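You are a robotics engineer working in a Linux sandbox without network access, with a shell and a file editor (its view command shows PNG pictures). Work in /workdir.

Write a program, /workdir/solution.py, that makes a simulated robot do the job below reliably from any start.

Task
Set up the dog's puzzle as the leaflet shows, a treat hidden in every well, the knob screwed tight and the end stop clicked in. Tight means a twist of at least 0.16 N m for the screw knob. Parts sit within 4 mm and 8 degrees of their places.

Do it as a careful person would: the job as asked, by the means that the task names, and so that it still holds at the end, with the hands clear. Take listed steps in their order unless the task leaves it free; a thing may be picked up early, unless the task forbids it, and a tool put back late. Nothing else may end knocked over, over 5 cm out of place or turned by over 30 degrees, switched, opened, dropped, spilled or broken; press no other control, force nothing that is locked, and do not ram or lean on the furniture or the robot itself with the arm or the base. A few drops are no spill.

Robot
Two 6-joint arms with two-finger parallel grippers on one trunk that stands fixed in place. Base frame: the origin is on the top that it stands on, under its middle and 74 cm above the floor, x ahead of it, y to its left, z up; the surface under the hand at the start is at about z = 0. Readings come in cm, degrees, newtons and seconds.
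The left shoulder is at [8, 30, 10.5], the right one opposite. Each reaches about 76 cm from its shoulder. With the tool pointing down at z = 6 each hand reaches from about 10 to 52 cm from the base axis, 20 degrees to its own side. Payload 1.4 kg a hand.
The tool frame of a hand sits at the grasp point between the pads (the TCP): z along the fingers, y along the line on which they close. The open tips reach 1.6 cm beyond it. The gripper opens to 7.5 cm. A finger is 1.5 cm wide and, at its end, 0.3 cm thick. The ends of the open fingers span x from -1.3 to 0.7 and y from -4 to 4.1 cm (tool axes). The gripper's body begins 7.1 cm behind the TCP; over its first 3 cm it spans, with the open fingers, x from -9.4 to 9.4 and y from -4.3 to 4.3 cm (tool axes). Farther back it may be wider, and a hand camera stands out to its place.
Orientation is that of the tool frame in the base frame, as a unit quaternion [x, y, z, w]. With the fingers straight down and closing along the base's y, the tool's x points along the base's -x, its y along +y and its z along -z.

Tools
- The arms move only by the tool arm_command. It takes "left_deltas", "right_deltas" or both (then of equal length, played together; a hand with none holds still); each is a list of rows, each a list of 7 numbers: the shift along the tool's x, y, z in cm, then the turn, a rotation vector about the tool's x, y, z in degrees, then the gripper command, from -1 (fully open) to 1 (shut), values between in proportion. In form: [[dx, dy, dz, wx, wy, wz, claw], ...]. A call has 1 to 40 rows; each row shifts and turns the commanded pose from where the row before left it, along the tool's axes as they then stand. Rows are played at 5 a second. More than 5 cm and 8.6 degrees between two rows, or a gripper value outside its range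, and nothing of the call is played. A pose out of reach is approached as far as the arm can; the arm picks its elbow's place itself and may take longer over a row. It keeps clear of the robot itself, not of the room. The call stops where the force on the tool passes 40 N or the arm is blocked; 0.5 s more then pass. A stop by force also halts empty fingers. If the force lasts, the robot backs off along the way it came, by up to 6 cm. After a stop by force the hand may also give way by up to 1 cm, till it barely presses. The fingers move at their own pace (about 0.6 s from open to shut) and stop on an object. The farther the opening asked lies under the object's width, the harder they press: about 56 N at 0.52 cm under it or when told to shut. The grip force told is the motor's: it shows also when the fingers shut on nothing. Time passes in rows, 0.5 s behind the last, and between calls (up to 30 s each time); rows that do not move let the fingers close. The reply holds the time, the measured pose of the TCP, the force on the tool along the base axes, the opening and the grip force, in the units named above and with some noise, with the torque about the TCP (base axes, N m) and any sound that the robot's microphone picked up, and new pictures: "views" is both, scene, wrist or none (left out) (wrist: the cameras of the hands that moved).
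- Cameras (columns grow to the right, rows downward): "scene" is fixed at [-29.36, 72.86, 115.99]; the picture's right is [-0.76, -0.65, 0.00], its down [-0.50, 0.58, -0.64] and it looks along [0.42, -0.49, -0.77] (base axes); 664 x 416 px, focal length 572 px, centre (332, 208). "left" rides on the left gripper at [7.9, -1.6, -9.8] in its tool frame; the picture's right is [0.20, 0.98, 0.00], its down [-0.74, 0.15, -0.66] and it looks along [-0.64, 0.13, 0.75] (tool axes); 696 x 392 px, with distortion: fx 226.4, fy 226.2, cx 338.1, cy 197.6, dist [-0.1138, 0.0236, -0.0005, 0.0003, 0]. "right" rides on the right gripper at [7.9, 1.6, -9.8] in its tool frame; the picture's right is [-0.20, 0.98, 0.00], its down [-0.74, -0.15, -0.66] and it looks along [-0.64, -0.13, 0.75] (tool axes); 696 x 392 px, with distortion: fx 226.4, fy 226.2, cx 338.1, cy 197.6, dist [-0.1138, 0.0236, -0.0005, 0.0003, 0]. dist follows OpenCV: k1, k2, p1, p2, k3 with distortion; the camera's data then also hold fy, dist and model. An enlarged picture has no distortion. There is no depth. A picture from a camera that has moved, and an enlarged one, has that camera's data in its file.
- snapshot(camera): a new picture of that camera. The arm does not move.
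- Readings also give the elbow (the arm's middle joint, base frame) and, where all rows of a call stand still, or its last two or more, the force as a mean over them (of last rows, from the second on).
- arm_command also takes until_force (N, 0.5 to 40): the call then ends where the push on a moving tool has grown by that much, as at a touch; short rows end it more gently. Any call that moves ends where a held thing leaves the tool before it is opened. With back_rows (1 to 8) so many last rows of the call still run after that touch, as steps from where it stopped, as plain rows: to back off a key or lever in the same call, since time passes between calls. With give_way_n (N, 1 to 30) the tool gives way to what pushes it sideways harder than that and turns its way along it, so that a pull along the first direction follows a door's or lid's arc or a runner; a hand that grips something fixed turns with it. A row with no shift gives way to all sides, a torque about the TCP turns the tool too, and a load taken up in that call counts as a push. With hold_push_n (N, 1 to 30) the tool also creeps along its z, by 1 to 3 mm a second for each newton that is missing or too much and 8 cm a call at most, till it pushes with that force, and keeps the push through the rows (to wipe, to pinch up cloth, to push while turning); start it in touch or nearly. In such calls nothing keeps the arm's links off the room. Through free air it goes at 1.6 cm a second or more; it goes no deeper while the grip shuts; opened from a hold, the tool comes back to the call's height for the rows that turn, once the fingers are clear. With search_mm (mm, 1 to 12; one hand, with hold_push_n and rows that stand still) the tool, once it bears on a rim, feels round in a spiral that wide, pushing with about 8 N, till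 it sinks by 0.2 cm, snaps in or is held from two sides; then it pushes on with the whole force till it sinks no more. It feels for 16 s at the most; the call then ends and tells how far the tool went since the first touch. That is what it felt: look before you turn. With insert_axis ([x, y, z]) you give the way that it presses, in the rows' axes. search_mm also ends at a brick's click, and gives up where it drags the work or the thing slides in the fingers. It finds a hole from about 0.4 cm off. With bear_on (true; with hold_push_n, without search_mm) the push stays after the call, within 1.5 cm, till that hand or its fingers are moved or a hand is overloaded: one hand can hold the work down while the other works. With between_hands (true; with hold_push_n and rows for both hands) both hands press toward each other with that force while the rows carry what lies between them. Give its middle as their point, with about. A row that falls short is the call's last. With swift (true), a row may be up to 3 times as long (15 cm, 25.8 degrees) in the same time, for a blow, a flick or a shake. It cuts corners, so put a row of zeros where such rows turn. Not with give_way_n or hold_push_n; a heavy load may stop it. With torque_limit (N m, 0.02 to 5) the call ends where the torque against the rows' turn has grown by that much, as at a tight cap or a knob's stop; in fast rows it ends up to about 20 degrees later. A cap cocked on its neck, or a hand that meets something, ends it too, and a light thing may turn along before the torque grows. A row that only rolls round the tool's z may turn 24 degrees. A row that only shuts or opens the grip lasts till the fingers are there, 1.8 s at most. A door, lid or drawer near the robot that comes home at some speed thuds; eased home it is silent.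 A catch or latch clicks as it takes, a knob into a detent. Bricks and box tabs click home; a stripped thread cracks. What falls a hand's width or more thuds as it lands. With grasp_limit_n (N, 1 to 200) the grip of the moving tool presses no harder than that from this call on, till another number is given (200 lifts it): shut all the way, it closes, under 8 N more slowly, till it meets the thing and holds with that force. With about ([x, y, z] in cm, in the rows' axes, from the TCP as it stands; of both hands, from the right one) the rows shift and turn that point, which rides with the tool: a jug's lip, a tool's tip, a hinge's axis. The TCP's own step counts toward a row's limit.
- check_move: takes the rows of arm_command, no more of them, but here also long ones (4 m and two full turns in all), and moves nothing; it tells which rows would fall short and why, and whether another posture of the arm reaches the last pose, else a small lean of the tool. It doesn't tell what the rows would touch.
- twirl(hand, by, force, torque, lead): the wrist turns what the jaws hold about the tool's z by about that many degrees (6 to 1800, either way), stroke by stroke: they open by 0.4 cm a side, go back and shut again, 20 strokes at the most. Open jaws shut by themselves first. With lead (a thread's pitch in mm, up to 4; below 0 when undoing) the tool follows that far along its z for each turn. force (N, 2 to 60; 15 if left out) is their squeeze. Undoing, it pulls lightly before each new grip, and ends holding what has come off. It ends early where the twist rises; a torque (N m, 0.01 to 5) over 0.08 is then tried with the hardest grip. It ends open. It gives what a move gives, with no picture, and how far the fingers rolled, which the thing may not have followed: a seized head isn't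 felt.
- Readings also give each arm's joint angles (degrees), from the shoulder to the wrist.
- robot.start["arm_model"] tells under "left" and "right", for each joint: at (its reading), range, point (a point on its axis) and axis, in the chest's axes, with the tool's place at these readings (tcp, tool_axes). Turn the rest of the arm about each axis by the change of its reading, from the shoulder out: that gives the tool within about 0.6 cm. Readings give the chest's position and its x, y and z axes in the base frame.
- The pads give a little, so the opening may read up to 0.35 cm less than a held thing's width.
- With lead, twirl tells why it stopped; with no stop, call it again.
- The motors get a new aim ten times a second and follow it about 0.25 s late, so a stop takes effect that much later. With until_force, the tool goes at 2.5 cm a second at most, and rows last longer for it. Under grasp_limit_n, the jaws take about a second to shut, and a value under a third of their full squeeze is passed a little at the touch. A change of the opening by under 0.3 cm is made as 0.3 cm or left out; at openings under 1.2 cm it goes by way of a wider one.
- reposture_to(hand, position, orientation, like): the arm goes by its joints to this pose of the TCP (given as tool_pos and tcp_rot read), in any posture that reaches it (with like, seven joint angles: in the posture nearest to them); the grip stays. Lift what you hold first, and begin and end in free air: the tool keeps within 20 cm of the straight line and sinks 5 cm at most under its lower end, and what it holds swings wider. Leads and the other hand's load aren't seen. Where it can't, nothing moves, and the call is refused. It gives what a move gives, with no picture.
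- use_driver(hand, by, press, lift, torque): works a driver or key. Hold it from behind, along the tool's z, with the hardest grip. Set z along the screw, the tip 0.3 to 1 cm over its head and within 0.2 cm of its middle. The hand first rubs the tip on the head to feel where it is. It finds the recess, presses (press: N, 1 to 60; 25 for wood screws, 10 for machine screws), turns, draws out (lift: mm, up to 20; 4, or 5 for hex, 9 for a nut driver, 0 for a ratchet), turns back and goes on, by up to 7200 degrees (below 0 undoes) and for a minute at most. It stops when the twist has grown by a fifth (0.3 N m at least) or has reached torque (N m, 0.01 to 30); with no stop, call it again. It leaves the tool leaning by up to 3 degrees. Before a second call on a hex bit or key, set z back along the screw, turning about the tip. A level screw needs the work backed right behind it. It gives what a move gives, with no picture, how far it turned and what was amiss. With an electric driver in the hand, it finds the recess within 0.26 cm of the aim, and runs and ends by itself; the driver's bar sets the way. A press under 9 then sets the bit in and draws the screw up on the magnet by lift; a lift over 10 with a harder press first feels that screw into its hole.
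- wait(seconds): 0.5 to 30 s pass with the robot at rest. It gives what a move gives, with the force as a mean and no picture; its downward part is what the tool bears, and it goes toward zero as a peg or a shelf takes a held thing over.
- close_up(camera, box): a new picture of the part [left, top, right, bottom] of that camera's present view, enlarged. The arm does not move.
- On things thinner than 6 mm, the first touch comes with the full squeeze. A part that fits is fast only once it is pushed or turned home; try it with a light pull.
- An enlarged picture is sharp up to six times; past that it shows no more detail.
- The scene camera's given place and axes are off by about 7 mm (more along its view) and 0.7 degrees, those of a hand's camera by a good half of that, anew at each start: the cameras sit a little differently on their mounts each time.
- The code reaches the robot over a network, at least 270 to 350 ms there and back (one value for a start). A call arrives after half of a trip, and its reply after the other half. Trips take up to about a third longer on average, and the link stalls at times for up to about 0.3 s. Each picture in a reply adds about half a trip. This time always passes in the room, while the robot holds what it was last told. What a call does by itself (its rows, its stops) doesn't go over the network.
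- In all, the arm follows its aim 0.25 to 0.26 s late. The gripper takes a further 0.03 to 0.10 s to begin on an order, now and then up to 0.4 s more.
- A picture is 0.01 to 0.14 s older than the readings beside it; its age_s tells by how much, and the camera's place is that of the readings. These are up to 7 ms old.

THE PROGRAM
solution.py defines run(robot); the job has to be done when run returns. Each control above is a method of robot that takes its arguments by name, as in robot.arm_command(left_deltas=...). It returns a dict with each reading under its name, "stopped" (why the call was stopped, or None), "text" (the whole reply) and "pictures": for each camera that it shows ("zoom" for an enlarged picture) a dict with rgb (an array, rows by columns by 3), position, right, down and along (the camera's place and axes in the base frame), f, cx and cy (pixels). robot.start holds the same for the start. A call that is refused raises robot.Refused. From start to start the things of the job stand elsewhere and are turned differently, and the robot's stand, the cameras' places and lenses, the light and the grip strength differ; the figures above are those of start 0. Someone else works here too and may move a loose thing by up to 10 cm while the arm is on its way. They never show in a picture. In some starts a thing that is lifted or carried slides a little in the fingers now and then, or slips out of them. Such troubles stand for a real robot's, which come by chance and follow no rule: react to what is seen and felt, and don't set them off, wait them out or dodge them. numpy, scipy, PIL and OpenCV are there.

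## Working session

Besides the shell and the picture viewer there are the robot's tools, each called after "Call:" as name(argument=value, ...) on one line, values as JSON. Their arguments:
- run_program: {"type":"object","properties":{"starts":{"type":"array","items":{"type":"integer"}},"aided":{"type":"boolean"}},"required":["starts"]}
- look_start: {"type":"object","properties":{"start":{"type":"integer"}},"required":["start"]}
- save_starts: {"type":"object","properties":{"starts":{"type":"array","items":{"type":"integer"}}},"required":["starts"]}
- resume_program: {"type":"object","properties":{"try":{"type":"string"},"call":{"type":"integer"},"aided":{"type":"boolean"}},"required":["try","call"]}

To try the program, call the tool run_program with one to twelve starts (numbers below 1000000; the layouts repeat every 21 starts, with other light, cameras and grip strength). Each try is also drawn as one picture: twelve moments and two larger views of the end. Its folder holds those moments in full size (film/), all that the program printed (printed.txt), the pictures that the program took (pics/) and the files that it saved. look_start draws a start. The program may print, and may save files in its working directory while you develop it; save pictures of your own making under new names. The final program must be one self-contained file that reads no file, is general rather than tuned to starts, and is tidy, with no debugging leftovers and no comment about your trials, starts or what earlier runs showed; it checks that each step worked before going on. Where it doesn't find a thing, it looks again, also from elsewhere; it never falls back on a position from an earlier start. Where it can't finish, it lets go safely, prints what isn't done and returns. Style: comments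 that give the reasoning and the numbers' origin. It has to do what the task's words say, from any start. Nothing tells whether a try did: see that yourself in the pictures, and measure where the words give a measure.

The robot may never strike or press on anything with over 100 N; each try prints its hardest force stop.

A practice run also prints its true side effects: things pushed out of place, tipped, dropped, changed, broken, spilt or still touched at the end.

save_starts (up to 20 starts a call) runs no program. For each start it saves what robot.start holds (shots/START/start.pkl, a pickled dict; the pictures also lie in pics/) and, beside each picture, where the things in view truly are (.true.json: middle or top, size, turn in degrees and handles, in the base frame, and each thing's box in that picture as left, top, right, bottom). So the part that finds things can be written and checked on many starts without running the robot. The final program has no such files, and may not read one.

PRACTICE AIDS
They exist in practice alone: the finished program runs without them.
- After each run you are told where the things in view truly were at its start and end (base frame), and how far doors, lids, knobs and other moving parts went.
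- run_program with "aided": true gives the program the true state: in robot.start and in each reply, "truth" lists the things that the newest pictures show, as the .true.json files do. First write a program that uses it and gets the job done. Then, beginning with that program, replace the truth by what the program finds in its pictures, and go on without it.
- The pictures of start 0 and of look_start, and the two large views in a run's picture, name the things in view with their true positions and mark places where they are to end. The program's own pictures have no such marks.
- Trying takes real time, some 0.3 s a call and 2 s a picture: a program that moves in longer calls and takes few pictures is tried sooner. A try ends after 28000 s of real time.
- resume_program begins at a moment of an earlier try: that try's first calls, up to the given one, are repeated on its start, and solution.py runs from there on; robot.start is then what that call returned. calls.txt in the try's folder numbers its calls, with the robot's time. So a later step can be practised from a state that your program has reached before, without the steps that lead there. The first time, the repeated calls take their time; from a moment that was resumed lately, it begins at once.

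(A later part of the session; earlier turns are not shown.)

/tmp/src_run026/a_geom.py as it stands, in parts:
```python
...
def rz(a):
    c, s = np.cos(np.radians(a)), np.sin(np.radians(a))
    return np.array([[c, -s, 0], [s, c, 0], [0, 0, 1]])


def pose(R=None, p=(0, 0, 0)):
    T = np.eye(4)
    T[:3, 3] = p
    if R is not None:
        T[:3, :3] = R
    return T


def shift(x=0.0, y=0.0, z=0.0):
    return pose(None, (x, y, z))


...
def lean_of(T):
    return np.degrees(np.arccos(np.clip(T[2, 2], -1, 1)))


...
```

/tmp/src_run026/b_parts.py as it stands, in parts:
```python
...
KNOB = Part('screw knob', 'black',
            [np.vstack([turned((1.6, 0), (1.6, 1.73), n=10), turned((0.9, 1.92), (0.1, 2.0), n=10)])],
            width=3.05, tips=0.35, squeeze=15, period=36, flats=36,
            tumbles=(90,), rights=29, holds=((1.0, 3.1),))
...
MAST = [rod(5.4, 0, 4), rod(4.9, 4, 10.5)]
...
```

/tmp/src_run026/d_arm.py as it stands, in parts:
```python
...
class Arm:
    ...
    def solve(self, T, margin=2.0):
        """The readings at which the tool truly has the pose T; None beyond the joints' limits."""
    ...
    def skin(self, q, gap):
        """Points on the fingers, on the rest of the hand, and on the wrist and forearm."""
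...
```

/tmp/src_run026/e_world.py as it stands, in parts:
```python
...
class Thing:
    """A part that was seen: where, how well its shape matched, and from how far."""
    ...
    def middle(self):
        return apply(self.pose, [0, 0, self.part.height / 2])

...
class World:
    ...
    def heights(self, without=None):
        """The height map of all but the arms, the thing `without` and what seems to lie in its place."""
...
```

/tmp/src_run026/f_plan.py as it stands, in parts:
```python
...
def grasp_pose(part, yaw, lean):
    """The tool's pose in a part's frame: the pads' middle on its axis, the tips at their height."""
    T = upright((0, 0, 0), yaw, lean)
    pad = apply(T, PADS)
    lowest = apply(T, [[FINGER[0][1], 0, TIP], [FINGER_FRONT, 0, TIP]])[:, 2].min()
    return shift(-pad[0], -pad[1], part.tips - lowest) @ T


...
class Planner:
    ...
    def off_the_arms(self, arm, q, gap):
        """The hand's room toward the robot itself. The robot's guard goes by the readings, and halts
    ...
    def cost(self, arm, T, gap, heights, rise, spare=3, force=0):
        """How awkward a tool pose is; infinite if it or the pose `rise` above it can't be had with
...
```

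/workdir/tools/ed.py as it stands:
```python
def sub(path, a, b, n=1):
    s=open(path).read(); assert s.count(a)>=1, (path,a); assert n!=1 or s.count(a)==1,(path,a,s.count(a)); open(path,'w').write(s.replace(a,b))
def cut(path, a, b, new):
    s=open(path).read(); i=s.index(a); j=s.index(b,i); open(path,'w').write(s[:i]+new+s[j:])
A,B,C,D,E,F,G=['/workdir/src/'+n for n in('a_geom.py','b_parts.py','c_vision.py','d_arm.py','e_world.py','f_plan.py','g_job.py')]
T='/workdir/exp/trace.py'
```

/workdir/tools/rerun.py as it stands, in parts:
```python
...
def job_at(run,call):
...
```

Call:
run_program(starts=[35,37,22,23,26,27,31,32], aided=true)

```text
start 35: the program ran to its end; ended at 1195 s after 522 calls; force stops 0; side effects: none; picture: runs/026_start35/film.png
truly, at the start (base frame, cm): dog puzzle board middle [23.8, 10.1, 3.9], turned -92.0 degrees; bone shaped treat middle [22.0, -23.2, 1.1], turned 11.0 degrees; bone shaped treat middle [22.6, -28.0, 1.1], turned 3.0 degrees; bone shaped treat middle [23.2, -32.9, 1.1], turned 0.0 degrees; bone shaped treat middle [27.4, -22.5, 1.1], turned 8.0 degrees; bone shaped treat middle [28.0, -27.3, 1.1], turned 10.0 degrees; bone shaped treat middle [28.6, -32.2, 1.1], turned 9.0 degrees; red stopper middle [43.5, -24.5, 2.0], turned 85.0 degrees; green stopper middle [23.9, -46.9, 2.0], turned 171.0 degrees; yellow stopper middle [42.3, -37.4, 2.0], turned 137.0 degrees; blue slide middle [42.2, 23.1, 1.6], turned 31.0 degrees; orange slide middle [42.9, 47.1, 1.6], turned 21.0 degrees; spacer ring middle [39.9, -6.6, 2.3], turned -113.0 degrees; puzzle disc middle [23.5, 45.0, 1.4], turned -129.0 degrees; locking peg middle [53.3, 32.7, 2.3], turned 107.0 degrees; screw knob middle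 [0.9, -8.9, 1.0], turned -96.0 degrees
truly, at the end (base frame, cm): dog puzzle board middle [23.8, 10.1, 3.9], turned -92.0 degrees; red stopper middle [28.8, 6.8, 4.7], turned 142.0 degrees; green stopper middle [28.7, 0.6, 4.7], turned -83.0 degrees; yellow stopper middle [28.3, -5.7, 4.7], turned -153.0 degrees; blue slide middle [19.0, 6.3, 4.9], turned -92.0 degrees; puzzle disc middle [24.2, 19.9, 5.2], turned -92.0 degrees; locking peg middle [53.3, 32.7, 2.3], turned 107.0 degrees; screw knob middle [0.9, -8.9, 1.0], turned -96.0 degrees; biscuit tray middle [25.0, -25.2, 0.5], turned -83.0 degrees
Stopped at screw knob: row 2 (row 2: the arm would meet the robot's body; short by 0.8 cm and 0.0 degrees).
The hands are not folded away: there is no way for the arm.
Not done: screw knob, locking peg.

start 37: the program ran to its end; ended at 1379 s after 584 calls; force stops 0; side effects: none; picture: runs/026_start37/film.png
truly, at the start (base frame, cm): dog puzzle board middle [28.8, 24.7, 3.9], turned -94.0 degrees; bone shaped treat middle [18.1, -3.0, 1.1], turned -19.0 degrees; bone shaped treat middle [16.6, -7.7, 1.1], turned -13.0 degrees; bone shaped treat middle [15.2, -12.4, 1.1], turned -21.0 degrees; bone shaped treat middle [13.8, -17.1, 1.1], turned -24.0 degrees; bone shaped treat middle [23.2, -4.6, 1.1], turned -8.0 degrees; bone shaped treat middle [21.8, -9.3, 1.1], turned -16.0 degrees; bone shaped treat middle [20.4, -14.0, 1.1], turned -14.0 degrees; bone shaped treat middle [19.0, -18.7, 1.1], turned -15.0 degrees; red stopper middle [50.7, -5.3, 2.0], turned 96.0 degrees; green stopper middle [41.8, -6.9, 2.0], turned -105.0 degrees; yellow stopper middle [36.1, -19.9, 2.0], turned 60.0 degrees; blue slide middle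 [30.7, 52.0, 1.6], turned -116.0 degrees; orange slide middle [41.2, 51.5, 1.6], turned 28.0 degrees; spacer ring middle [44.0, 24.0, 2.3], turned -90.0 degrees; puzzle disc middle [9.3, 58.3, 1.4], turned 82.0 degrees
truly, at the end (base frame, cm): dog puzzle board middle [28.9, 24.8, 3.9], turned -94.0 degrees; red stopper middle [33.9, 21.4, 4.7], turned 110.0 degrees; green stopper middle [33.4, 15.1, 4.7], turned -102.0 degrees; yellow stopper middle [32.9, 8.9, 4.7], turned 101.0 degrees; blue slide middle [23.9, 21.1, 4.9], turned 86.0 degrees; orange slide middle [23.4, 15.8, 4.9], turned -94.0 degrees; puzzle disc middle [29.6, 34.6, 5.2], turned -93.0 degrees; locking peg middle [32.1, 29.6, 4.5], turned 178.0 degrees; screw knob middle [29.6, 34.5, 7.7], turned 176.0 degrees; end stop middle [23.1, 10.9, 4.2], turned -40.0 degrees; top frame middle [0.8, -84.0, 0.6], turned -90.0 degrees; birdfeeder roof middle [18.5, -86.5, 3.3], turned -90.0 degrees
The puzzle is set up.

start 22: the program ran to its end; ended at 1239 s after 525 calls; force stops 0; side effects: none; picture: runs/026_start22/film.png
truly, at the start (base frame, cm): dog puzzle board middle [23.2, 19.7, 3.9], turned -92.0 degrees; bone shaped treat middle [15.7, -6.0, 1.1], turned -2.0 degrees; bone shaped treat middle [15.7, -10.9, 1.1], turned 3.0 degrees; bone shaped treat middle [15.6, -15.8, 1.1], turned -5.0 degrees; bone shaped treat middle [15.6, -20.7, 1.1], turned -8.0 degrees; bone shaped treat middle [21.1, -6.0, 1.1], turned 8.0 degrees; bone shaped treat middle [21.1, -10.9, 1.1], turned 1.0 degrees; bone shaped treat middle [21.0, -15.8, 1.1], turned 2.0 degrees; bone shaped treat middle [21.0, -20.7, 1.1], turned 1.0 degrees; red stopper middle [33.1, -16.7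, 2.0], turned 157.0 degrees; green stopper middle [2.9, 13.7, 2.0], turned 126.0 degrees; yellow stopper middle [28.3, -34.0, 2.0], turned -153.0 degrees; blue slide middle [28.2, 51.1, 1.6], turned -164.0 degrees; orange slide middle [37.6, 44.8, 1.6], turned -14.0 degrees; spacer ring middle [39.8, 24.7, 2.3], turned -100.0 degrees; puzzle disc middle [13.3, 55.5, 1.4], turned -160.0 degrees
truly, at the end (base frame, cm): dog puzzle board middle [23.2, 19.7, 3.9], turned -92.0 degrees; red stopper middle [28.3, 16.6, 4.7], turned -161.0 degrees; green stopper middle [28.1, 10.4, 4.7], turned 125.0 degrees; yellow stopper middle [27.9, 4.0, 4.7], turned -83.0 degrees; blue slide middle [18.4, 15.9, 4.9], turned 88.0 degrees; orange slide middle [18.3, 10.5, 4.9], turned -92.0 degrees; puzzle disc middle [23.4, 29.6, 5.2], turned -90.0 degrees; locking peg middle [26.2, 24.7, 4.5], turned -35.0 degrees; screw knob middle [23.5, 29.5, 7.7], turned -37.0 degrees; end stop middle [18.1, 5.6, 4.2], turned -74.0 degrees; top frame middle [-4.2, -89.0, 0.6], turned -90.0 degrees; birdfeeder roof middle [13.5, -91.5, 3.3], turned -90.0 degrees; biscuit tray middle [18.3, -13.3, 0.5], turned -91.0 degrees
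The puzzle is set up.

start 23: the program ran to its end; ended at 1291 s after 547 calls; force stops 0; side effects: none; picture: runs/026_start23/film.png
truly, at the start (base frame, cm): dog puzzle board middle [28.5, 25.0, 3.9], turned -90.0 degrees; bone shaped treat middle [22.6, -4.5, 1.1], turned -2.0 degrees; bone shaped treat middle [22.5, -9.4, 1.1], turned 3.0 degrees; bone shaped treat middle [22.5, -14.3, 1.1], turned -4.0 degrees; bone shaped treat middle [22.5, -19.2, 1.1], turned -8.0 degrees; bone shaped treat middle [28.0, -4.6, 1.1], turned 8.0 degrees; bone shaped treat middle [27.9, -9.5, 1.1], turned 1.0 degrees; bone shaped treat middle [27.9, -14.4, 1.1], turned 2.0 degrees; bone shaped treat middle [27.9, -19.3, 1.1], turned 1.0 degrees; red stopper middle [11.6, -9.7, 2.0], turned -171.0 degrees; green stopper middle [44.9, 6.3, 2.0], turned -157.0 degrees; yellow stopper middle [44.8, -27.1, 2.0], turned -55.0 degrees; blue slide middle [26.2, 62.7, 1.6], turned 72.0 degrees; orange slide middle [37.3, 58.7, 1.6], turned -34.0 degrees; spacer ring middle [45.9, 16.4, 2.3], turned -77.0 degrees; puzzle disc middle [11.4, 57.1, 1.4], turned 111.0 degrees
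truly, at the end (base frame, cm): dog puzzle board middle [28.5, 25.0, 3.9], turned -90.0 degrees; red stopper middle [33.8, 22.0, 4.7], turned -95.0 degrees; green stopper middle [33.7, 15.7, 4.7], turned -166.0 degrees; yellow stopper middle [33.8, 9.4, 4.7], turned 0.0 degrees; blue slide middle [23.8, 21.0, 4.9], turned -90.0 degrees; orange slide middle [23.8, 15.6, 4.9], turned -90.0 degrees; puzzle disc middle [28.5, 34.9, 5.2], turned -90.0 degrees; locking peg middle [31.3, 30.1, 4.5], turned -76.0 degrees; screw knob middle [28.5, 34.8, 7.7], turned -72.0 degrees; end stop middle [23.8, 10.8, 4.2], turned 135.0 degrees; top frame middle [0.8, -84.0, 0.6], turned -90.0 degrees; birdfeeder roof middle [18.5, -86.5, 3.3], turned -90.0 degrees
The puzzle is set up.

start 26: the program ran to its end; ended at 1445 s after 620 calls; force stops 0; side effects: none; picture: runs/026_start26/film.png
truly, at the start (base frame, cm): dog puzzle board middle [23.1, 13.1, 3.9], turned 88.0 degrees; bone shaped treat middle [17.2, -18.6, 1.1], turned 15.0 degrees; bone shaped treat middle [18.6, -23.3, 1.1], turned 21.0 degrees; bone shaped treat middle [20.0, -28.0, 1.1], turned 13.0 degrees; bone shaped treat middle [21.4, -32.7, 1.1], turned 9.0 degrees; bone shaped treat middle [22.4, -17.0, 1.1], turned 25.0 degrees; bone shaped treat middle [23.8, -21.7, 1.1], turned 18.0 degrees; bone shaped treat middle [25.2, -26.4, 1.1], turned 19.0 degrees; bone shaped treat middle [26.6, -31.1, 1.1], turned 18.0 degrees; red stopper middle [40.4, -17.1, 2.0], turned -2.0 degrees; green stopper middle [44.9, -25.4, 2.0], turned -106.0 degrees; yellow stopper middle [36.5, -35.5, 2.0], turned -133.0 degrees; blue slide middle [39.2, 29.3, 1.6], turned -97.0 degrees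; orange slide middle [56.7, 34.6, 1.6], turned -94.0 degrees; spacer ring middle [43.8, 9.8, 2.3], turned -99.0 degrees; puzzle disc middle [27.0, 46.8, 1.4], turned -167.0 degrees
truly, at the end (base frame, cm): dog puzzle board middle [23.1, 13.2, 3.9], turned 88.0 degrees; red stopper middle [18.1, 16.4, 4.7], turned 52.0 degrees; green stopper middle [18.3, 22.7, 4.7], turned -26.0 degrees; yellow stopper middle [18.3, 28.9, 4.7], turned -98.0 degrees; blue slide middle [27.9, 17.0, 4.9], turned -92.0 degrees; orange slide middle [28.0, 22.4, 4.9], turned -92.0 degrees; puzzle disc middle [22.8, 3.3, 5.2], turned 89.0 degrees; locking peg middle [20.1, 8.2, 4.5], turned 44.0 degrees; screw knob middle [22.8, 3.4, 7.7], turned 106.0 degrees; end stop middle [28.3, 27.2, 4.2], turned 61.0 degrees; biscuit tray middle [21.9, -24.8, 0.5], turned -73.0 degrees
The puzzle is set up.

start 27: the program ran to its end; ended at 1488 s after 607 calls; force stops 0; side effects: none; picture: runs/026_start27/film.png
truly, at the start (base frame, cm): dog puzzle board middle [26.1, 14.2, 3.9], turned -91.0 degrees; bone shaped treat middle [22.3, -10.0, 1.1], turned -4.0 degrees; bone shaped treat middle [22.1, -14.9, 1.1], turned 2.0 degrees; bone shaped treat middle [22.0, -19.8, 1.1], turned -6.0 degrees; bone shaped treat middle [21.8, -24.7, 1.1], turned -10.0 degrees; bone shaped treat middle [27.7, -10.2, 1.1], turned 6.0 degrees; bone shaped treat middle [27.5, -15.1, 1.1], turned -1.0 degrees; bone shaped treat middle [27.4, -20.0, 1.1], turned 1.0 degrees; bone shaped treat middle [27.2, -24.9, 1.1], turned -1.0 degrees; red stopper middle [58.0, -17.0, 2.0], turned 22.0 degrees; green stopper middle [43.1, -27.1, 2.0], turned -115.0 degrees; yellow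 stopper middle [33.1, -36.7, 2.0], turned -147.0 degrees; blue slide middle [44.0, 33.6, 1.6], turned -104.0 degrees; orange slide middle [48.5, 59.7, 1.6], turned -148.0 degrees; spacer ring middle [48.7, 3.2, 2.3], turned -85.0 degrees; puzzle disc middle [15.7, 53.0, 1.4], turned -99.0 degrees
truly, at the end (base frame, cm): dog puzzle board middle [26.1, 14.3, 3.9], turned -91.0 degrees; red stopper middle [31.3, 11.2, 4.7], turned 84.0 degrees; green stopper middle [31.2, 4.9, 4.7], turned -61.0 degrees; yellow stopper middle [31.0, -1.5, 4.7], turned -96.0 degrees; blue slide middle [21.4, 10.3, 4.9], turned 89.0 degrees; orange slide middle [21.2, 5.0, 4.9], turned 89.0 degrees; puzzle disc middle [26.2, 24.1, 5.2], turned -91.0 degrees; locking peg middle [28.8, 19.3, 4.5], turned 4.0 degrees; screw knob middle [26.2, 24.1, 7.7], turned -37.0 degrees; end stop middle [21.1, 0.1, 4.2], turned 44.0 degrees; top frame middle [0.8, -94.0, 0.6], turned -90.0 degrees; biscuit tray middle [24.7, -17.5, 0.5], turned -92.0 degrees
The puzzle is set up.

start 31: the program ran to its end; ended at 1335 s after 560 calls; force stops 0; side effects: none; picture: runs/026_start31/film.png
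truly, at the start (base frame, cm): dog puzzle board middle [26.9, 16.3, 3.9], turned -94.0 degrees; bone shaped treat middle [25.0, -9.9, 1.1], turned 1.0 degrees; bone shaped treat middle [25.2, -14.8, 1.1], turned 7.0 degrees; bone shaped treat middle [25.5, -19.7, 1.1], turned -1.0 degrees; bone shaped treat middle [25.7, -24.6, 1.1], turned -5.0 degrees; bone shaped treat middle [30.9, -19.5, 1.1], turned 5.0 degrees; bone shaped treat middle [31.1, -24.4, 1.1], turned 4.0 degrees; red stopper middle [35.5, -35.3, 2.0], turned 58.0 degrees; green stopper middle [9.6, -11.5, 2.0], turned -170.0 degrees; yellow stopper middle [41.4, -17.8, 2.0], turned -165.0 degrees; blue slide middle [45.2, 38.3, 1.6], turned 1.0 degrees; orange slide middle [52.0, 46.9, 1.6], turned 101.0 degrees; spacer ring middle [43.2, 13.0, 2.3], turned -92.0 degrees; puzzle disc middle [23.7, 55.5, 1.4], turned -152.0 degrees; locking peg middle [32.3, 39.7, 2.3], turned 137.0 degrees; screw knob middle [44.3, -4.9, 1.0], turned -48.0 degrees
truly, at the end (base frame, cm): dog puzzle board middle [26.9, 16.3, 3.9], turned -94.0 degrees; red stopper middle [31.9, 13.0, 4.7], turned 134.0 degrees; green stopper middle [31.4, 6.7, 4.7], turned -166.0 degrees; yellow stopper middle [30.9, 0.4, 4.7], turned -171.0 degrees; blue slide middle [22.0, 12.7, 4.9], turned -94.0 degrees; orange slide middle [21.5, 7.3, 4.9], turned 86.0 degrees; puzzle disc middle [27.6, 26.1, 5.2], turned -95.0 degrees; locking peg middle [30.0, 21.1, 4.5], turned 69.0 degrees; screw knob middle [27.7, 26.1, 7.7], turned -41.0 degrees; end stop middle [21.1, 2.4, 4.2], turned -160.0 degrees; top frame middle [0.8, -94.0, 0.6], turned -90.0 degrees
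The puzzle is set up.

start 32: the program ran to its end; ended at 1315 s after 579 calls; force stops 0; side effects: none; picture: runs/026_start32/film.png
truly, at the start (base frame, cm): dog puzzle board middle [30.3, -4.0, 3.9], turned -90.0 degrees; bone shaped treat middle [27.0, -28.5, 1.1], turned 1.0 degrees; bone shaped treat middle [27.3, -33.4, 1.1], turned 7.0 degrees; bone shaped treat middle [27.6, -38.3, 1.1], turned -1.0 degrees; bone shaped treat middle [27.8, -43.2, 1.1], turned -4.0 degrees; bone shaped treat middle [32.4, -28.2, 1.1], turned 12.0 degrees; bone shaped treat middle [32.7, -33.1, 1.1], turned 4.0 degrees; bone shaped treat middle [33.0, -38.0, 1.1], turned 6.0 degrees; bone shaped treat middle [33.2, -42.9, 1.1], turned 5.0 degrees; red stopper middle [15.1, -13.9, 2.0], turned -90.0 degrees; green stopper middle [17.7, -30.6, 2.0], turned -43.0 degrees; yellow stopper middle [43.5, -51.2, 2.0], turned -127.0 degrees; blue slide middle [37.3, 21.7, 1.6], turned 67.0 degrees; orange slide middle [60.4, 28.3, 1.6], turned -131.0 degrees; spacer ring middle [46.3, -4.3, 2.3], turned -82.0 degrees; puzzle disc middle [30.6, 37.5, 1.4], turned -94.0 degrees
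truly, at the end (base frame, cm): dog puzzle board middle [30.3, -4.0, 3.9], turned -90.0 degrees; red stopper middle [35.4, -7.1, 4.7], turned -108.0 degrees; green stopper middle [35.4, -13.4, 4.7], turned 29.0 degrees; yellow stopper middle [35.4, -19.6, 4.7], turned -82.0 degrees; blue slide middle [25.5, -7.9, 4.9], turned 90.0 degrees; orange slide middle [25.6, -13.3, 4.9], turned 90.0 degrees; puzzle disc middle [30.3, 5.9, 5.2], turned -92.0 degrees; locking peg middle [33.0, 1.0, 4.5], turned 168.0 degrees; screw knob middle [30.4, 5.8, 7.7], turned 36.0 degrees; end stop middle [25.5, -18.2, 4.2], turned 31.0 degrees; biscuit tray middle [30.1, -35.7, 0.5], turned -87.0 degrees
The puzzle is set up.
```

```bash
cd /workdir; grep SETBACK runs/026_*/dbg.txt | cut -c1-190 | grep -v start35; awk '/GOAL screw/,0' runs/026_start35/dbg.txt | grep -v "update\|blend\|see_board" | cut -c1-210 | head -50
```

```text
runs/026_start26/dbg.txt:[381 878] SETBACK it isn't where it was
runs/026_start27/dbg.txt:[359 848] SETBACK it isn't what it seemed
runs/026_start37/dbg.txt:[356 822] SETBACK it isn't where it was
runs/026_start37/dbg.txt:[374 866] SETBACK it doesn't show in the fingers
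[458 1012] GOAL screw knob
[458 1012]   plan screw knob [-0.4 -8.6  0. ] tilt 0 ('right', 'cost 18.2 lean -30') (array([  7.5, -12.5]), 0)
[465 1052]     measure #60 screw knob 111/133 step [ 0.09 -0.02  0.48  0.11 -0.12  4.62] z 0.48 vs truth (array([-1.43,  0.72,  0.48]), 16.6, 0)
[465 1052]     measure #61 screw knob 109/133 step [ 0.04 -0.02  0.28 -0.06  0.02 -2.34] z 0.28 vs truth (array([-1.47,  0.71,  0.28]), -14.3, 0)
[465 1052]     measure #62 screw knob 108/133 step [ 0.07 -0.06  0.48 -0.   -0.14 16.66] z 0.48 vs truth (array([-1.42,  0.72,  0.48]), 16.7, 0)
[465 1052]   plan screw knob [-0.6 -8.2  0. ] tilt 0 None None
[465 1052] SETBACK no hand can take it to its place
[465 1052]   recover right 4.9 None
[468 1059]     grip (4.9,) gap 4.9 force 0.1
[468 1059]   plan screw knob [32.5 19.6  4.8] tilt 90 None None
[468 1059] SETBACK no hand can take it to its place
[468 1059]   recover right 4.9 None
[471 1063]     grip (4.9,) gap 4.9 force 0.2
[471 1063]   plan screw knob [ 53.8 -21.5   0. ] tilt 0 ('right', 'cost 17.4 lean 12') (array([7. , 8.5]), 0)
[475 1088] SETBACK it isn't where it was
[475 1088]   recover right 4.9 None
[478 1093]     grip (4.9,) gap 4.9 force 0.0
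[478 1093]   plan screw knob [ -8.3 -17.3   1.5] tilt 90 ('right', 'cost 8.4 lean -8') (array([ 33.5, -42. ]), 29)
[480 1106]     SAID {'right hand out of reach, approached as far as the arm can': 'row 2 (row 2: joint 4 at its end (1 is at the shoulder); short by 1.1 cm and 2.0 degrees)'} 
[480 1106]     FOLLOW {'rest': 2} tool [ 19.02 -10.52  16.91] [-1.  6.  3.] row 2 (row 2: joint 4 at its end (1 is at the shoulder); short by 1.1 cm and 2.0 degrees)
[480 1106] SETBACK row 2 (row 2: joint 4 at its end (1 is at the shoulder); short by 1.1 cm and 2.0 degrees)
[481 1108]   recover right 4.9 None
[484 1112]     grip (4.9,) gap 4.9 force 0.1
[484 1112]   plan screw knob [ -8.3 -17.3   1.5] tilt 90 ('right', 'cost 11.4 lean -8') (array([ 33.5, -42. ]), 29)
[485 1122]     SAID {'right hand out of reach, approached as far as the arm can': "row 34 (row 34: the arm would meet the robot's body; short by 0.4 cm and 2.0 degrees)"} 
[485 1122]     FOLLOW {'rest': 2} tool [ 27.64 -23.84  14.36] [ 1. -2. -4.] row 34 (row 34: the arm would meet the robot's body; short by 0.4 cm and 2.0 degrees)
[485 1122] SETBACK row 34 (row 34: the arm would meet the robot's body; short by 0.4 cm and 2.0 degrees)
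[486 1124]   recover right 4.9 None
[489 1128]     grip (4.9,) gap 4.9 force 0.1
[489 1128]   plan screw knob [ -8.3 -17.3   1.5] tilt 90 ('right', 'cost 14.4 lean -8') (array([ 33.5, -42. ]), 29)
[490 1132]     SAID {'right hand out of reach, approached as far as the arm can': "row 4 (row 4: the arm would meet the robot's body; short by 1.4 cm and 2.0 degrees)"} 
[490 1132]     FOLLOW {'rest': 2} tool [ 27.37 -25.8   14.34] [ 1. -3. -4.] row 4 (row 4: the arm would meet the robot's body; short by 1.4 cm and 2.0 degrees)
[490 1132] SETBACK row 4 (row 4: the arm would meet the robot's body; short by 1.4 cm and 2.0 degrees)
[491 1134]   recover right 4.9 None
[494 1138]     grip (4.9,) gap 4.9 force 0.0
[494 1138]   plan screw knob [ -8.3 -17.3   1.5] tilt 90 ('right', 'cost 17.4 lean -8') (array([ 33.5, -42. ]), 29)
[496 1152]     SAID {'right hand out of reach, approached as far as the arm can': "row 14 (row 14: the arm would meet the robot's body; short by 0.6 cm and 6.0 degrees)"} 
[496 1152]     FOLLOW {'rest': 2} tool [ 28.37 -28.45  14.29] [ 1. -2. -0.] row 14 (row 14: the arm would meet the robot's body; short by 0.6 cm and 6.0 degrees)
[496 1152] SETBACK row 14 (row 14: the arm would meet the robot's body; short by 0.6 cm and 6.0 degrees)
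[497 1155]   recover right 4.9 None
[500 1159]     grip (4.9,) gap 4.9 force 0.0
[500 1159]   plan screw knob [ -8.3 -17.3   1.5] tilt 90 ('right', 'cost 20.4 lean -8') (array([ 33.5, -42. ]), 29)
[502 1165] SETBACK it isn't where it was
[502 1165]   recover right 4.9 None
[505 1170]     grip (4.9,) gap 4.9 force 0.1
[505 1170]   plan screw knob [-0.5 -8.1  0. ] tilt 0 ('right', 'cost 22.3 lean -30') (array([  7.5, -12.5]), 0)
[506 1172]     SAID {'right hand out of reach, approached as far as the arm can': "row 2 (row 2: the arm would meet the robot's body; short by 0.9 cm and 0.0 degrees)"} 
[506 1172]     FOLLOW {'rest': 2} tool [ 28.44 -29.11  10.06] [ 0. -0. -2.] row 2 (row 2: the arm would meet the robot's body; short by 0.9 cm and 0.0 degrees)
[506 1172] SETBACK row 2 (row 2: the arm would meet the robot's body; short by 0.9 cm and 0.0 degrees)
[507 1173]   recover right 4.9 None
```

View /workdir/runs/026_start35/film.png

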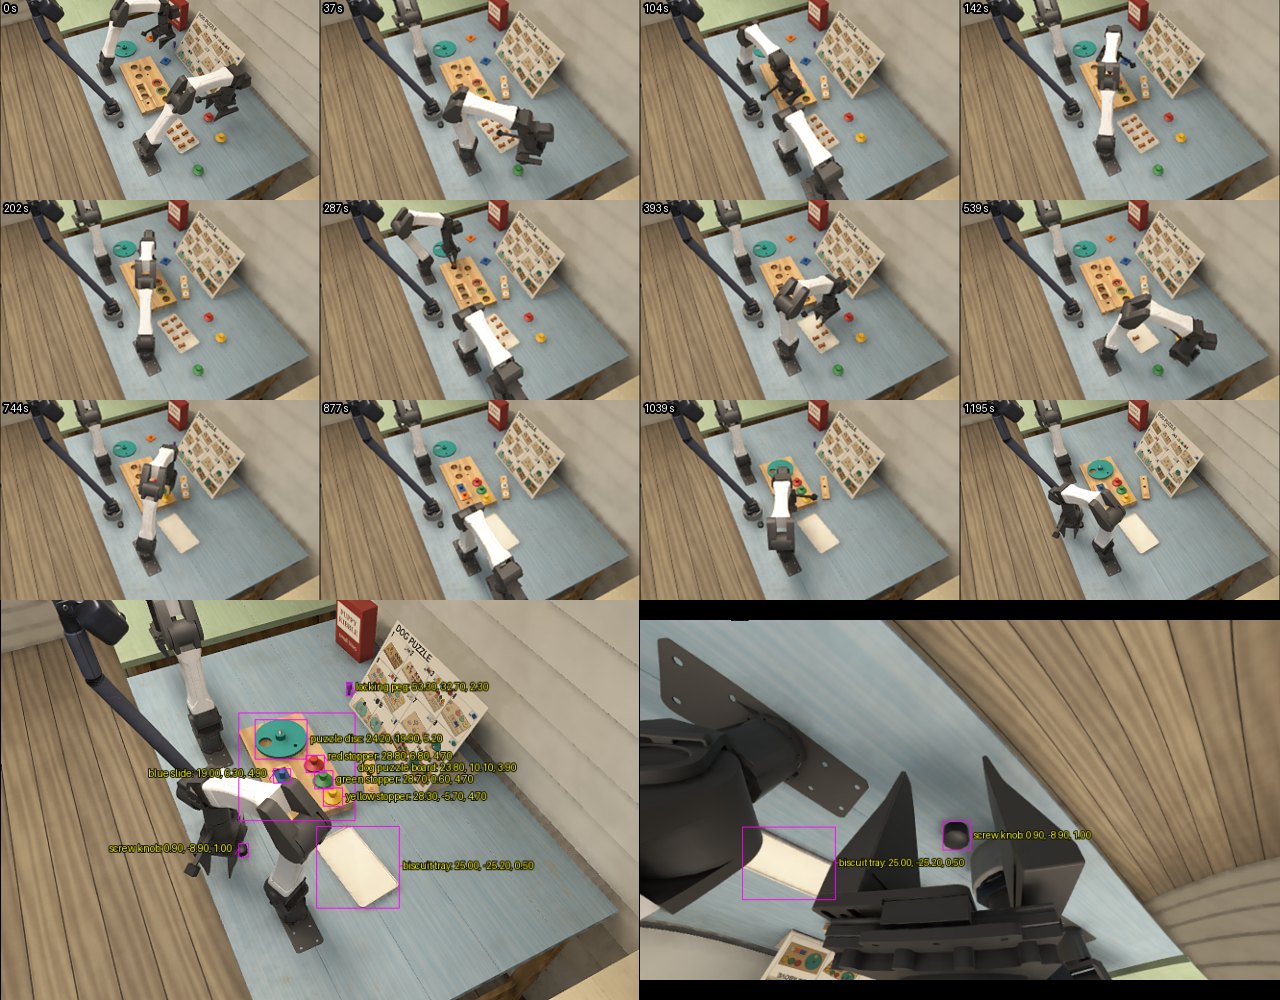

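```bash
cd /workdir; (PYTHONPATH=tools:tmp:$PYTHONPATH timeout 900 python3 tools/rerun.py 026_start35 465 > tmp/r35.txt 2>&1 &) ; for r in 026_start35 022_start14 020_start14; do echo $r; grep -h "board \[" runs/$r/dbg.txt | head -2; grep "measure.*vs truth (" runs/$r/dbg.txt | sed 's/.*measure #[0-9]* //; s/ [0-9]*\/[0-9]* step.*array(/ /; s/).*//' | awk 'NR%3==1' | tr '\n' ';' | tr -s ' '; echo; done; awk '/GOAL screw/,0' runs/020_start14/dbg.txt | grep -v "update\|blend\|see_board" | cut -c1-210 | head -12; for r in runs/026*; do grep -h "^.*board \[" $r/dbg.txt | tail -1; done
```

```text
026_start35
[35 172] board [ 22.9   10.04 -93.08]
treat [-1.56, -0.33, 0.17];treat [-1.44, 0. , -0.11];treat [-0.64, 0.04, -0.35];treat [-0.77, 0.08, -0.02];treat [-0.88, 0.26, -0.37];treat [-0.96, 0.21, -0.3 ];treat [-0.9 , 0.11, -0.37];treat [-1.52, -0.21, 0.05];treat [-1.71, -0.73, 0.03];treat [-1.07, -0.04, -0.19];treat [-1.12, -0.07, -0.26];red stopper [-0.94, -0.06, -0.05];green stopper [-1.1 , -0.07, -0.03];yellow stopper [-1.15, -0.18, -0. ];blue slide [-1.19, -0.02, -0.01];orange slide [-0.18, -0.28, -1.23];spacer ring [-1.16, -0.05, -0.12];disc [-0.38, -0. , 0.07];screw knob [-1.43, 0.72, 0.48];
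022_start14
[35 164] board [ 22.85  10.02 -93.  ]
treat [-1.55, -0.19, 0.11];treat [-1.27, 0.03, -0.23];treat [-0.69, 0.24, -0.39];treat [-0.81, 0.11, -0.05];treat [-1.32, 0.01, 0. ];treat [-1.37, -0.24, -0.19];treat [-1.22, -0.08, -0.25];treat [-1.42, -0.16, -0.06];treat [-1.48, -0.15, -0.16];treat [-1.56, -0.53, -0.04];treat [-1.47, -0.13, -0.16];red stopper [-1.44, -0.45, 0.05];green stopper [-1.56, -0.42, 0.07];yellow stopper [-1.49, -0.45, 0.16];blue slide [-0.72, -0.12, -0.08];blue slide [-1.09, 0.04, -0. ];orange slide [-0.46, -0.01, -0.22];orange slide [-0.6 , -0.39, -0.13];
020_start14
[35 170] board [ 22.85  10.06 -93.01]
treat [-1.44, -0.16, 0.07];treat [-1.31, 0. , -0.15];treat [-0.8 , 0.46, -0.44];treat [-0.67, 0. , -0.14];treat [-0.83, 0.13, -0.12];treat [-0.95, 0.02, 0.07];treat [-1.04, 0.17, -0.25];treat [-0.96, 0.08, -0.13];treat [-1.01, -0.28, -0.22];treat [-1.08, -0.02, -0.25];red stopper [-0.96, -0.09, -0.07];green stopper [-1.05, -0.06, -0.1 ];yellow stopper [-1.1 , -0.11, -0.1 ];blue slide [-0.9 , 0.02, 0.07];orange slide [-0.44, -0.27, 0.05];orange slide [-1.06, 0.06, 0.02];spacer ring [-0.88, -0.05, -0.02];disc [-0.87, 0.04, -0.03];screw knob [-1.26, 0.72, 0.46];
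[448 1032] GOAL screw knob
[448 1032]   plan screw knob [-0.3 -8.6  0. ] tilt 0 ('right', 'cost 17.1 lean -15') (array([ 7. , -7.5]), 0)
[449 1041] SETBACK there is no way for the arm
[449 1041]   recover right 2.58 None
[452 1046]     grip (4.88,) gap 4.88 force 0.0
[452 1046]   plan screw knob [-0.3 -8.6  0. ] tilt 0 ('left', 'cost 17.8 lean -15') (array([7. , 8.5]), 0)
[455 1056]     measure #57 screw knob 117/133 step [-0.07  0.02  0.04  0.02  0.02  4.93] z 0.04 vs truth None
[455 1056]     measure #58 screw knob 118/133 step [-0.06  0.04  0.04  0.02  0.02 -7.05] z 0.04 vs truth None
[455 1056]     measure #59 screw knob 117/133 step [-0.05  0.05  0.04  0.03  0.01 16.93] z 0.04 vs truth None
[455 1056]   plan screw knob [-0.3 -8.6  0. ] tilt 0 ('right', 'cost 18.5 lean 30') (array([ 7. , -7.5]), 0)
[456 1067] SETBACK there is no way for the arm
[456 1067]   recover right 4.88 None
[35 166] board [ 23.36  19.69 -91.86]
[36 162] board [ 28.74  25.04 -90.52]
[35 161] board [23.35 13.19 88.33]
[35 173] board [ 25.87  14.59 -90.52]
[35 167] board [ 28.04  15.92 -95.03]
[35 162] board [ 30.38  -3.67 -89.71]
[35 172] board [ 22.9   10.04 -93.08]
[36 167] board [ 28.39  24.44 -94.59]
```

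View /workdir/runs/026_start35/dbg/061.jpg

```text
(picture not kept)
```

```bash
cd /workdir; sleep 200; cat tmp/r35.txt; cat > tmp/t40.py <<'E'
from rerun import *
job=job_at('026_start35',465); w=job.world; pl=job.planner; pl.shunned=[]
print([(u.part.name,u.middle.round(0),round(float(u.quality),2),round(u.distance),round(lean_of(u.pose))) for u in w.loose])
t=Thing(KNOB,pose(rz(0),[-.6,-8.2,0])); h=w.heights(t)
for arm in job.arms:
  rows=[]
  for y in range(0,360,12):
    for l in range(-42,50,4):
        T=t.pose@grasp_pose(KNOB,y,l); q=arm.solve(T,3)
        if q is None or arm.solve(shift(z=3.45)@T,3) is None: continue
        tips,body,links=arm.skin(q,4.85); allp=np.vstack([tips,body,links])
        # true clearance to the unpadded mast
        from scipy.spatial import ConvexHull
        hi=arm.solve(shift(z=3.45)@T,3); allp=np.vstack([allp,*arm.skin(hi,4.85)])
        d=min(((allp@e[:,:3].T+e[:,3]).max(1)).min() for e in [ConvexHull(m).equations for m in MAST])
        room=min(pl.off_the_arms(arm,qq,4.85) for qq in (q,hi))
        if d>-.3 and room>-.3 and body[:,2].min()>.5: rows.append((min(d,room),y,l,d,room,body[:,2].min(),pl.cost(arm,T,4.85,h,3.45),q.round(0)))
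  for r in sorted(rows,key=lambda r:-r[0])[:22]: print(arm.name,'yaw %d lean %d mast %.1f room %.1f low %.1f cost %.1f'%r[1:7],r[7])
E
PYTHONPATH=tools:tmp:$PYTHONPATH python3 tmp/t40.py
```

```text
ended Stop() 466
[('screw knob', array([35., 35.,  1.]), 0.58, 40, 0), ('screw knob', array([32., 19.,  5.]), 0.78, 37, 90), ('locking peg', array([53., 32.,  2.]), 0.92, 29, 0), ('screw knob', array([ 54., -21.,   1.]), 0.74, 49, 0), ('screw knob', array([-1., -8.,  1.]), 0.55, 99, 0), ('screw knob', array([ -8., -16.,   2.]), 0.64, 21, 90)]Traceback (most recent call last):
  File "/workdir/tmp/t40.py", line 15, in <module>
    d=min(((allp@e[:,:3].T+e[:,3]).max(1)).min() for e in [ConvexHull(m).equations for m in MAST])
                                                           ~~~~~~~~~~^^^
  File "scipy/spatial/_qhull.pyx", line 2492, in scipy.spatial._qhull.ConvexHull.__init__
  File "scipy/spatial/_qhull.pyx", line 356, in scipy.spatial._qhull._Qhull.__init__
scipy.spatial._qhull.QhullError: QH6154 Qhull precision error: Initial simplex is flat (facet 1 is coplanar with the interior point)

While executing:  | qhull i Qt
Options selected for Qhull 2020.2.r 2020/08/31:
  run-id 878129225  incidence  Qtriangulate  _pre-merge  _zero-centrum
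  _max-width 22  Error-roundoff 2.5e-14  _one-merge 1.8e-13
  _near-inside 8.9e-13  Visible-distance 5.1e-14  U-max-coplanar 5.1e-14
  Width-outside 1e-13  _wide-facet 3e-13  _maxoutside 2e-13

The input to qhull appears to be less than 3 dimensional, or a
computation has overflowed.

Qhull could not construct a clearly convex simplex from points:
- p36(v4):  0.83  -3.3    15
- p12(v3):  0.83   3.3    15
- p0(v2):   4.1     0    15
- p72(v1):   -18 4e-16    15

The center point is coplanar with a facet, or a vertex is coplanar
with a neighboring facet.  The maximum round off error for
computing distances is 2.5e-14.  The center point, facets and distances
to the center point are as follows:

center point   -3.128 1.01e-16       15

facet p12 p0 p72 distance=    0
facet p36 p0 p72 distance=    0
facet p36 p12 p72 distance=    0
facet p36 p12 p0 distance=    0

These points either have a maximum or minimum x-coordinate, or
they maximize the determinant for k coordinates.  Trial points
are first selected from points that maximize a coordinate.

The min and max coordinates for each dimension are:
  0:     -18.3      4.13  difference= 22.43
  1:      -3.3       3.3  difference=  6.6
  2:        15        15  difference=    0

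If the input should be full dimensional, you have several options that
may determine an initial simplex:
  - use 'QJ'  to joggle the input and make it full dimensional
  - use 'QbB' to scale the points to the unit cube
  - use 'QR0' to randomly rotate the input for different maximum points
  - use 'Qs'  to search all points for the initial simplex
  - use 'En'  to specify a maximum roundoff error less than 2.5e-14.
  - trace execution with 'T3' to see the determinant for each point.

If the input is lower dimensional:
  - use 'QJ' to joggle the input and make it full dimensional
  - use 'Qbk:0Bk:0' to delete coordinate k from the input.  You should
    pick the coordinate with the least range.  The hull will have the
    correct topology.
  - determine the flat containing the points, rotate the points
    into a coordinate plane, and delete the other coordinates.
  - add one or more points to make the input full dimensional.
```

```bash
cd /workdir; PYTHONPATH=tools:$PYTHONPATH python3 - <<'E'
from ed import *
sub('/workdir/tmp/t40.py',"d=min(((allp@e[:,:3].T+e[:,3]).max(1)).min() for e in [ConvexHull(m).equations for m in MAST])","d=min(np.maximum((allp[:,:2]@e[:,:2].T+e[:,2]).max(1),allp[:,2]-top).min() for e,top in EQ)")
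sub('/workdir/tmp/t40.py',"for arm in job.arms:","EQ=[(ConvexHull(m[:,:2]).equations,m[:,2].max()) for m in MAST]\nfor arm in job.arms:")
E
PYTHONPATH=tools:tmp:$PYTHONPATH python3 tmp/t40.py
```

```text
[('screw knob', array([35., 35.,  1.]), 0.58, 40, 0), ('screw knob', array([32., 19.,  5.]), 0.78, 37, 90), ('locking peg', array([53., 32.,  2.]), 0.92, 29, 0), ('screw knob', array([ 54., -21.,   1.]), 0.74, 49, 0), ('screw knob', array([-1., -8.,  1.]), 0.55, 99, 0), ('screw knob', array([ -8., -16.,   2.]), 0.64, 21, 90)]
left yaw 324 lean -14 mast 0.1 room 1.7 low 5.4 cost inf [-87.  43.  73.  74.  10. -50.]
left yaw 324 lean -18 mast 0.1 room 1.7 low 4.6 cost inf [-86.  46.  69.  78.  13. -48.]
left yaw 336 lean -26 mast -0.0 room 1.3 low 3.1 cost inf [-83.  46.  72.  77.  21. -55.]
left yaw 324 lean -10 mast -0.1 room 1.8 low 6.1 cost inf [-89.  40.  76.  71.   7. -51.]
left yaw 336 lean -22 mast -0.1 room 1.3 low 3.9 cost inf [-84.  44.  75.  74.  18. -57.]
left yaw 336 lean -18 mast -0.2 room 1.3 low 4.6 cost inf [-85.  41.  77.  72.  15. -59.]
left yaw 348 lean -38 mast -0.2 room 1.2 low 0.6 cost inf [-78.  47.  78.  74.  33. -60.]
left yaw 348 lean -34 mast -0.2 room 1.2 low 1.4 cost inf [-79.  44.  80.  72.  30. -62.]
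left yaw 348 lean -30 mast -0.3 room 1.2 low 2.2 cost inf [-80.  42.  82.  70.  27. -64.]
right yaw 72 lean 46 mast 1.7 room 1.8 low 2.2 cost 7.9 [131. -25. 154.  15.  38.  45.]
right yaw 252 lean -38 mast 1.5 room 2.3 low 0.6 cost inf [ 146.  -18.  160.   18.   37. -115.]
right yaw 84 lean 46 mast 2.4 room 1.1 low 2.2 cost 3.0 [126. -33. 159.   9.  29.  28.]
right yaw 240 lean -30 mast 1.0 room 1.2 low 2.2 cost inf [ 142.  -11.  150.   30.   31. -103.]
right yaw 240 lean -34 mast 1.0 room 2.3 low 1.4 cost inf [ 145.   -9.  151.   28.   35. -100.]
right yaw 240 lean -38 mast 1.0 room 2.8 low 0.6 cost inf [148.  -7. 152.  26.  39. -97.]
right yaw 72 lean 42 mast 0.9 room 0.9 low 3.1 cost 11.1 [128. -24. 152.  18.  34.  43.]
right yaw 60 lean 46 mast 0.9 room 2.3 low 2.2 cost 8.7 [133. -17. 148.  25.  44.  63.]
right yaw 228 lean -30 mast 0.5 room 1.2 low 2.2 cost inf [143.  -3. 143.  35.  31. -89.]
right yaw 228 lean -34 mast 0.5 room 2.2 low 1.4 cost inf [145.  -0. 143.  35.  35. -86.]
right yaw 228 lean -38 mast 0.5 room 2.8 low 0.6 cost inf [147.   2. 143.  34.  39. -83.]
right yaw 96 lean 46 mast 2.0 room 0.4 low 2.1 cost inf [119. -38. 162.   5.  17.  13.]
right yaw 84 lean 42 mast 1.9 room 0.4 low 3.1 cost inf [124. -30. 156.  12.  26.  28.]
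right yaw 228 lean -26 mast 0.6 room 0.3 low 3.1 cost inf [140.  -5. 142.  36.  27. -92.]
right yaw 48 lean 46 mast 0.2 room 1.7 low 2.2 cost inf [135.  -8. 141.  36.  47.  81.]
right yaw 216 lean -26 mast 0.2 room 0.6 low 3.1 cost inf [139.   2. 136.  42.  26. -80.]
right yaw 216 lean -30 mast 0.2 room 1.4 low 2.2 cost inf [141.   5. 135.  42.  30. -76.]
right yaw 216 lean -34 mast 0.2 room 2.1 low 1.4 cost inf [144.   7. 135.  42.  33. -73.]
right yaw 216 lean -38 mast 0.2 room 2.1 low 0.6 cost inf [145.  10. 135.  42.  37. -70.]
right yaw 60 lean 42 mast 0.2 room 1.4 low 3.1 cost inf [130. -17. 146.  26.  40.  60.]
right yaw 240 lean -26 mast 1.0 room 0.1 low 3.1 cost inf [ 139.  -12.  148.   32.   26. -106.]
right yaw 72 lean 38 mast 0.2 room 0.0 low 4.1 cost inf [125. -22. 149.  20.  30.  42.]
```

```bash
cd /workdir; ls; wc -l src/*.py; cat tools/build.sh; cat tools/ed.py
```

```text
__pycache__
exp
pics
runs
shots
solution.py
src
start0
tmp
tools
   124 src/a_geom.py
   172 src/b_parts.py
   433 src/c_vision.py
   383 src/d_arm.py
   385 src/e_world.py
   330 src/f_plan.py
   598 src/g_job.py
  2425 total
#!/bin/bash
# build.sh [experiment file]: concatenates the sources (and recorder + experiment) into solution.py
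cd /workdir
if [ -z "$1" ]; then cat src/*.py > solution.py; else cat src/*.py exp/rec.py "$@" > solution.py; fi
python3 -m py_compile solution.py
def sub(path, a, b, n=1):
    s=open(path).read(); assert s.count(a)>=1, (path,a); assert n!=1 or s.count(a)==1,(path,a,s.count(a)); open(path,'w').write(s.replace(a,b))
def cut(path, a, b, new):
    s=open(path).read(); i=s.index(a); j=s.index(b,i); open(path,'w').write(s[:i]+new+s[j:])
A,B,C,D,E,F,G=['/workdir/src/'+n for n in('a_geom.py','b_parts.py','c_vision.py','d_arm.py','e_world.py','f_plan.py','g_job.py')]
T='/workdir/exp/trace.py'
```

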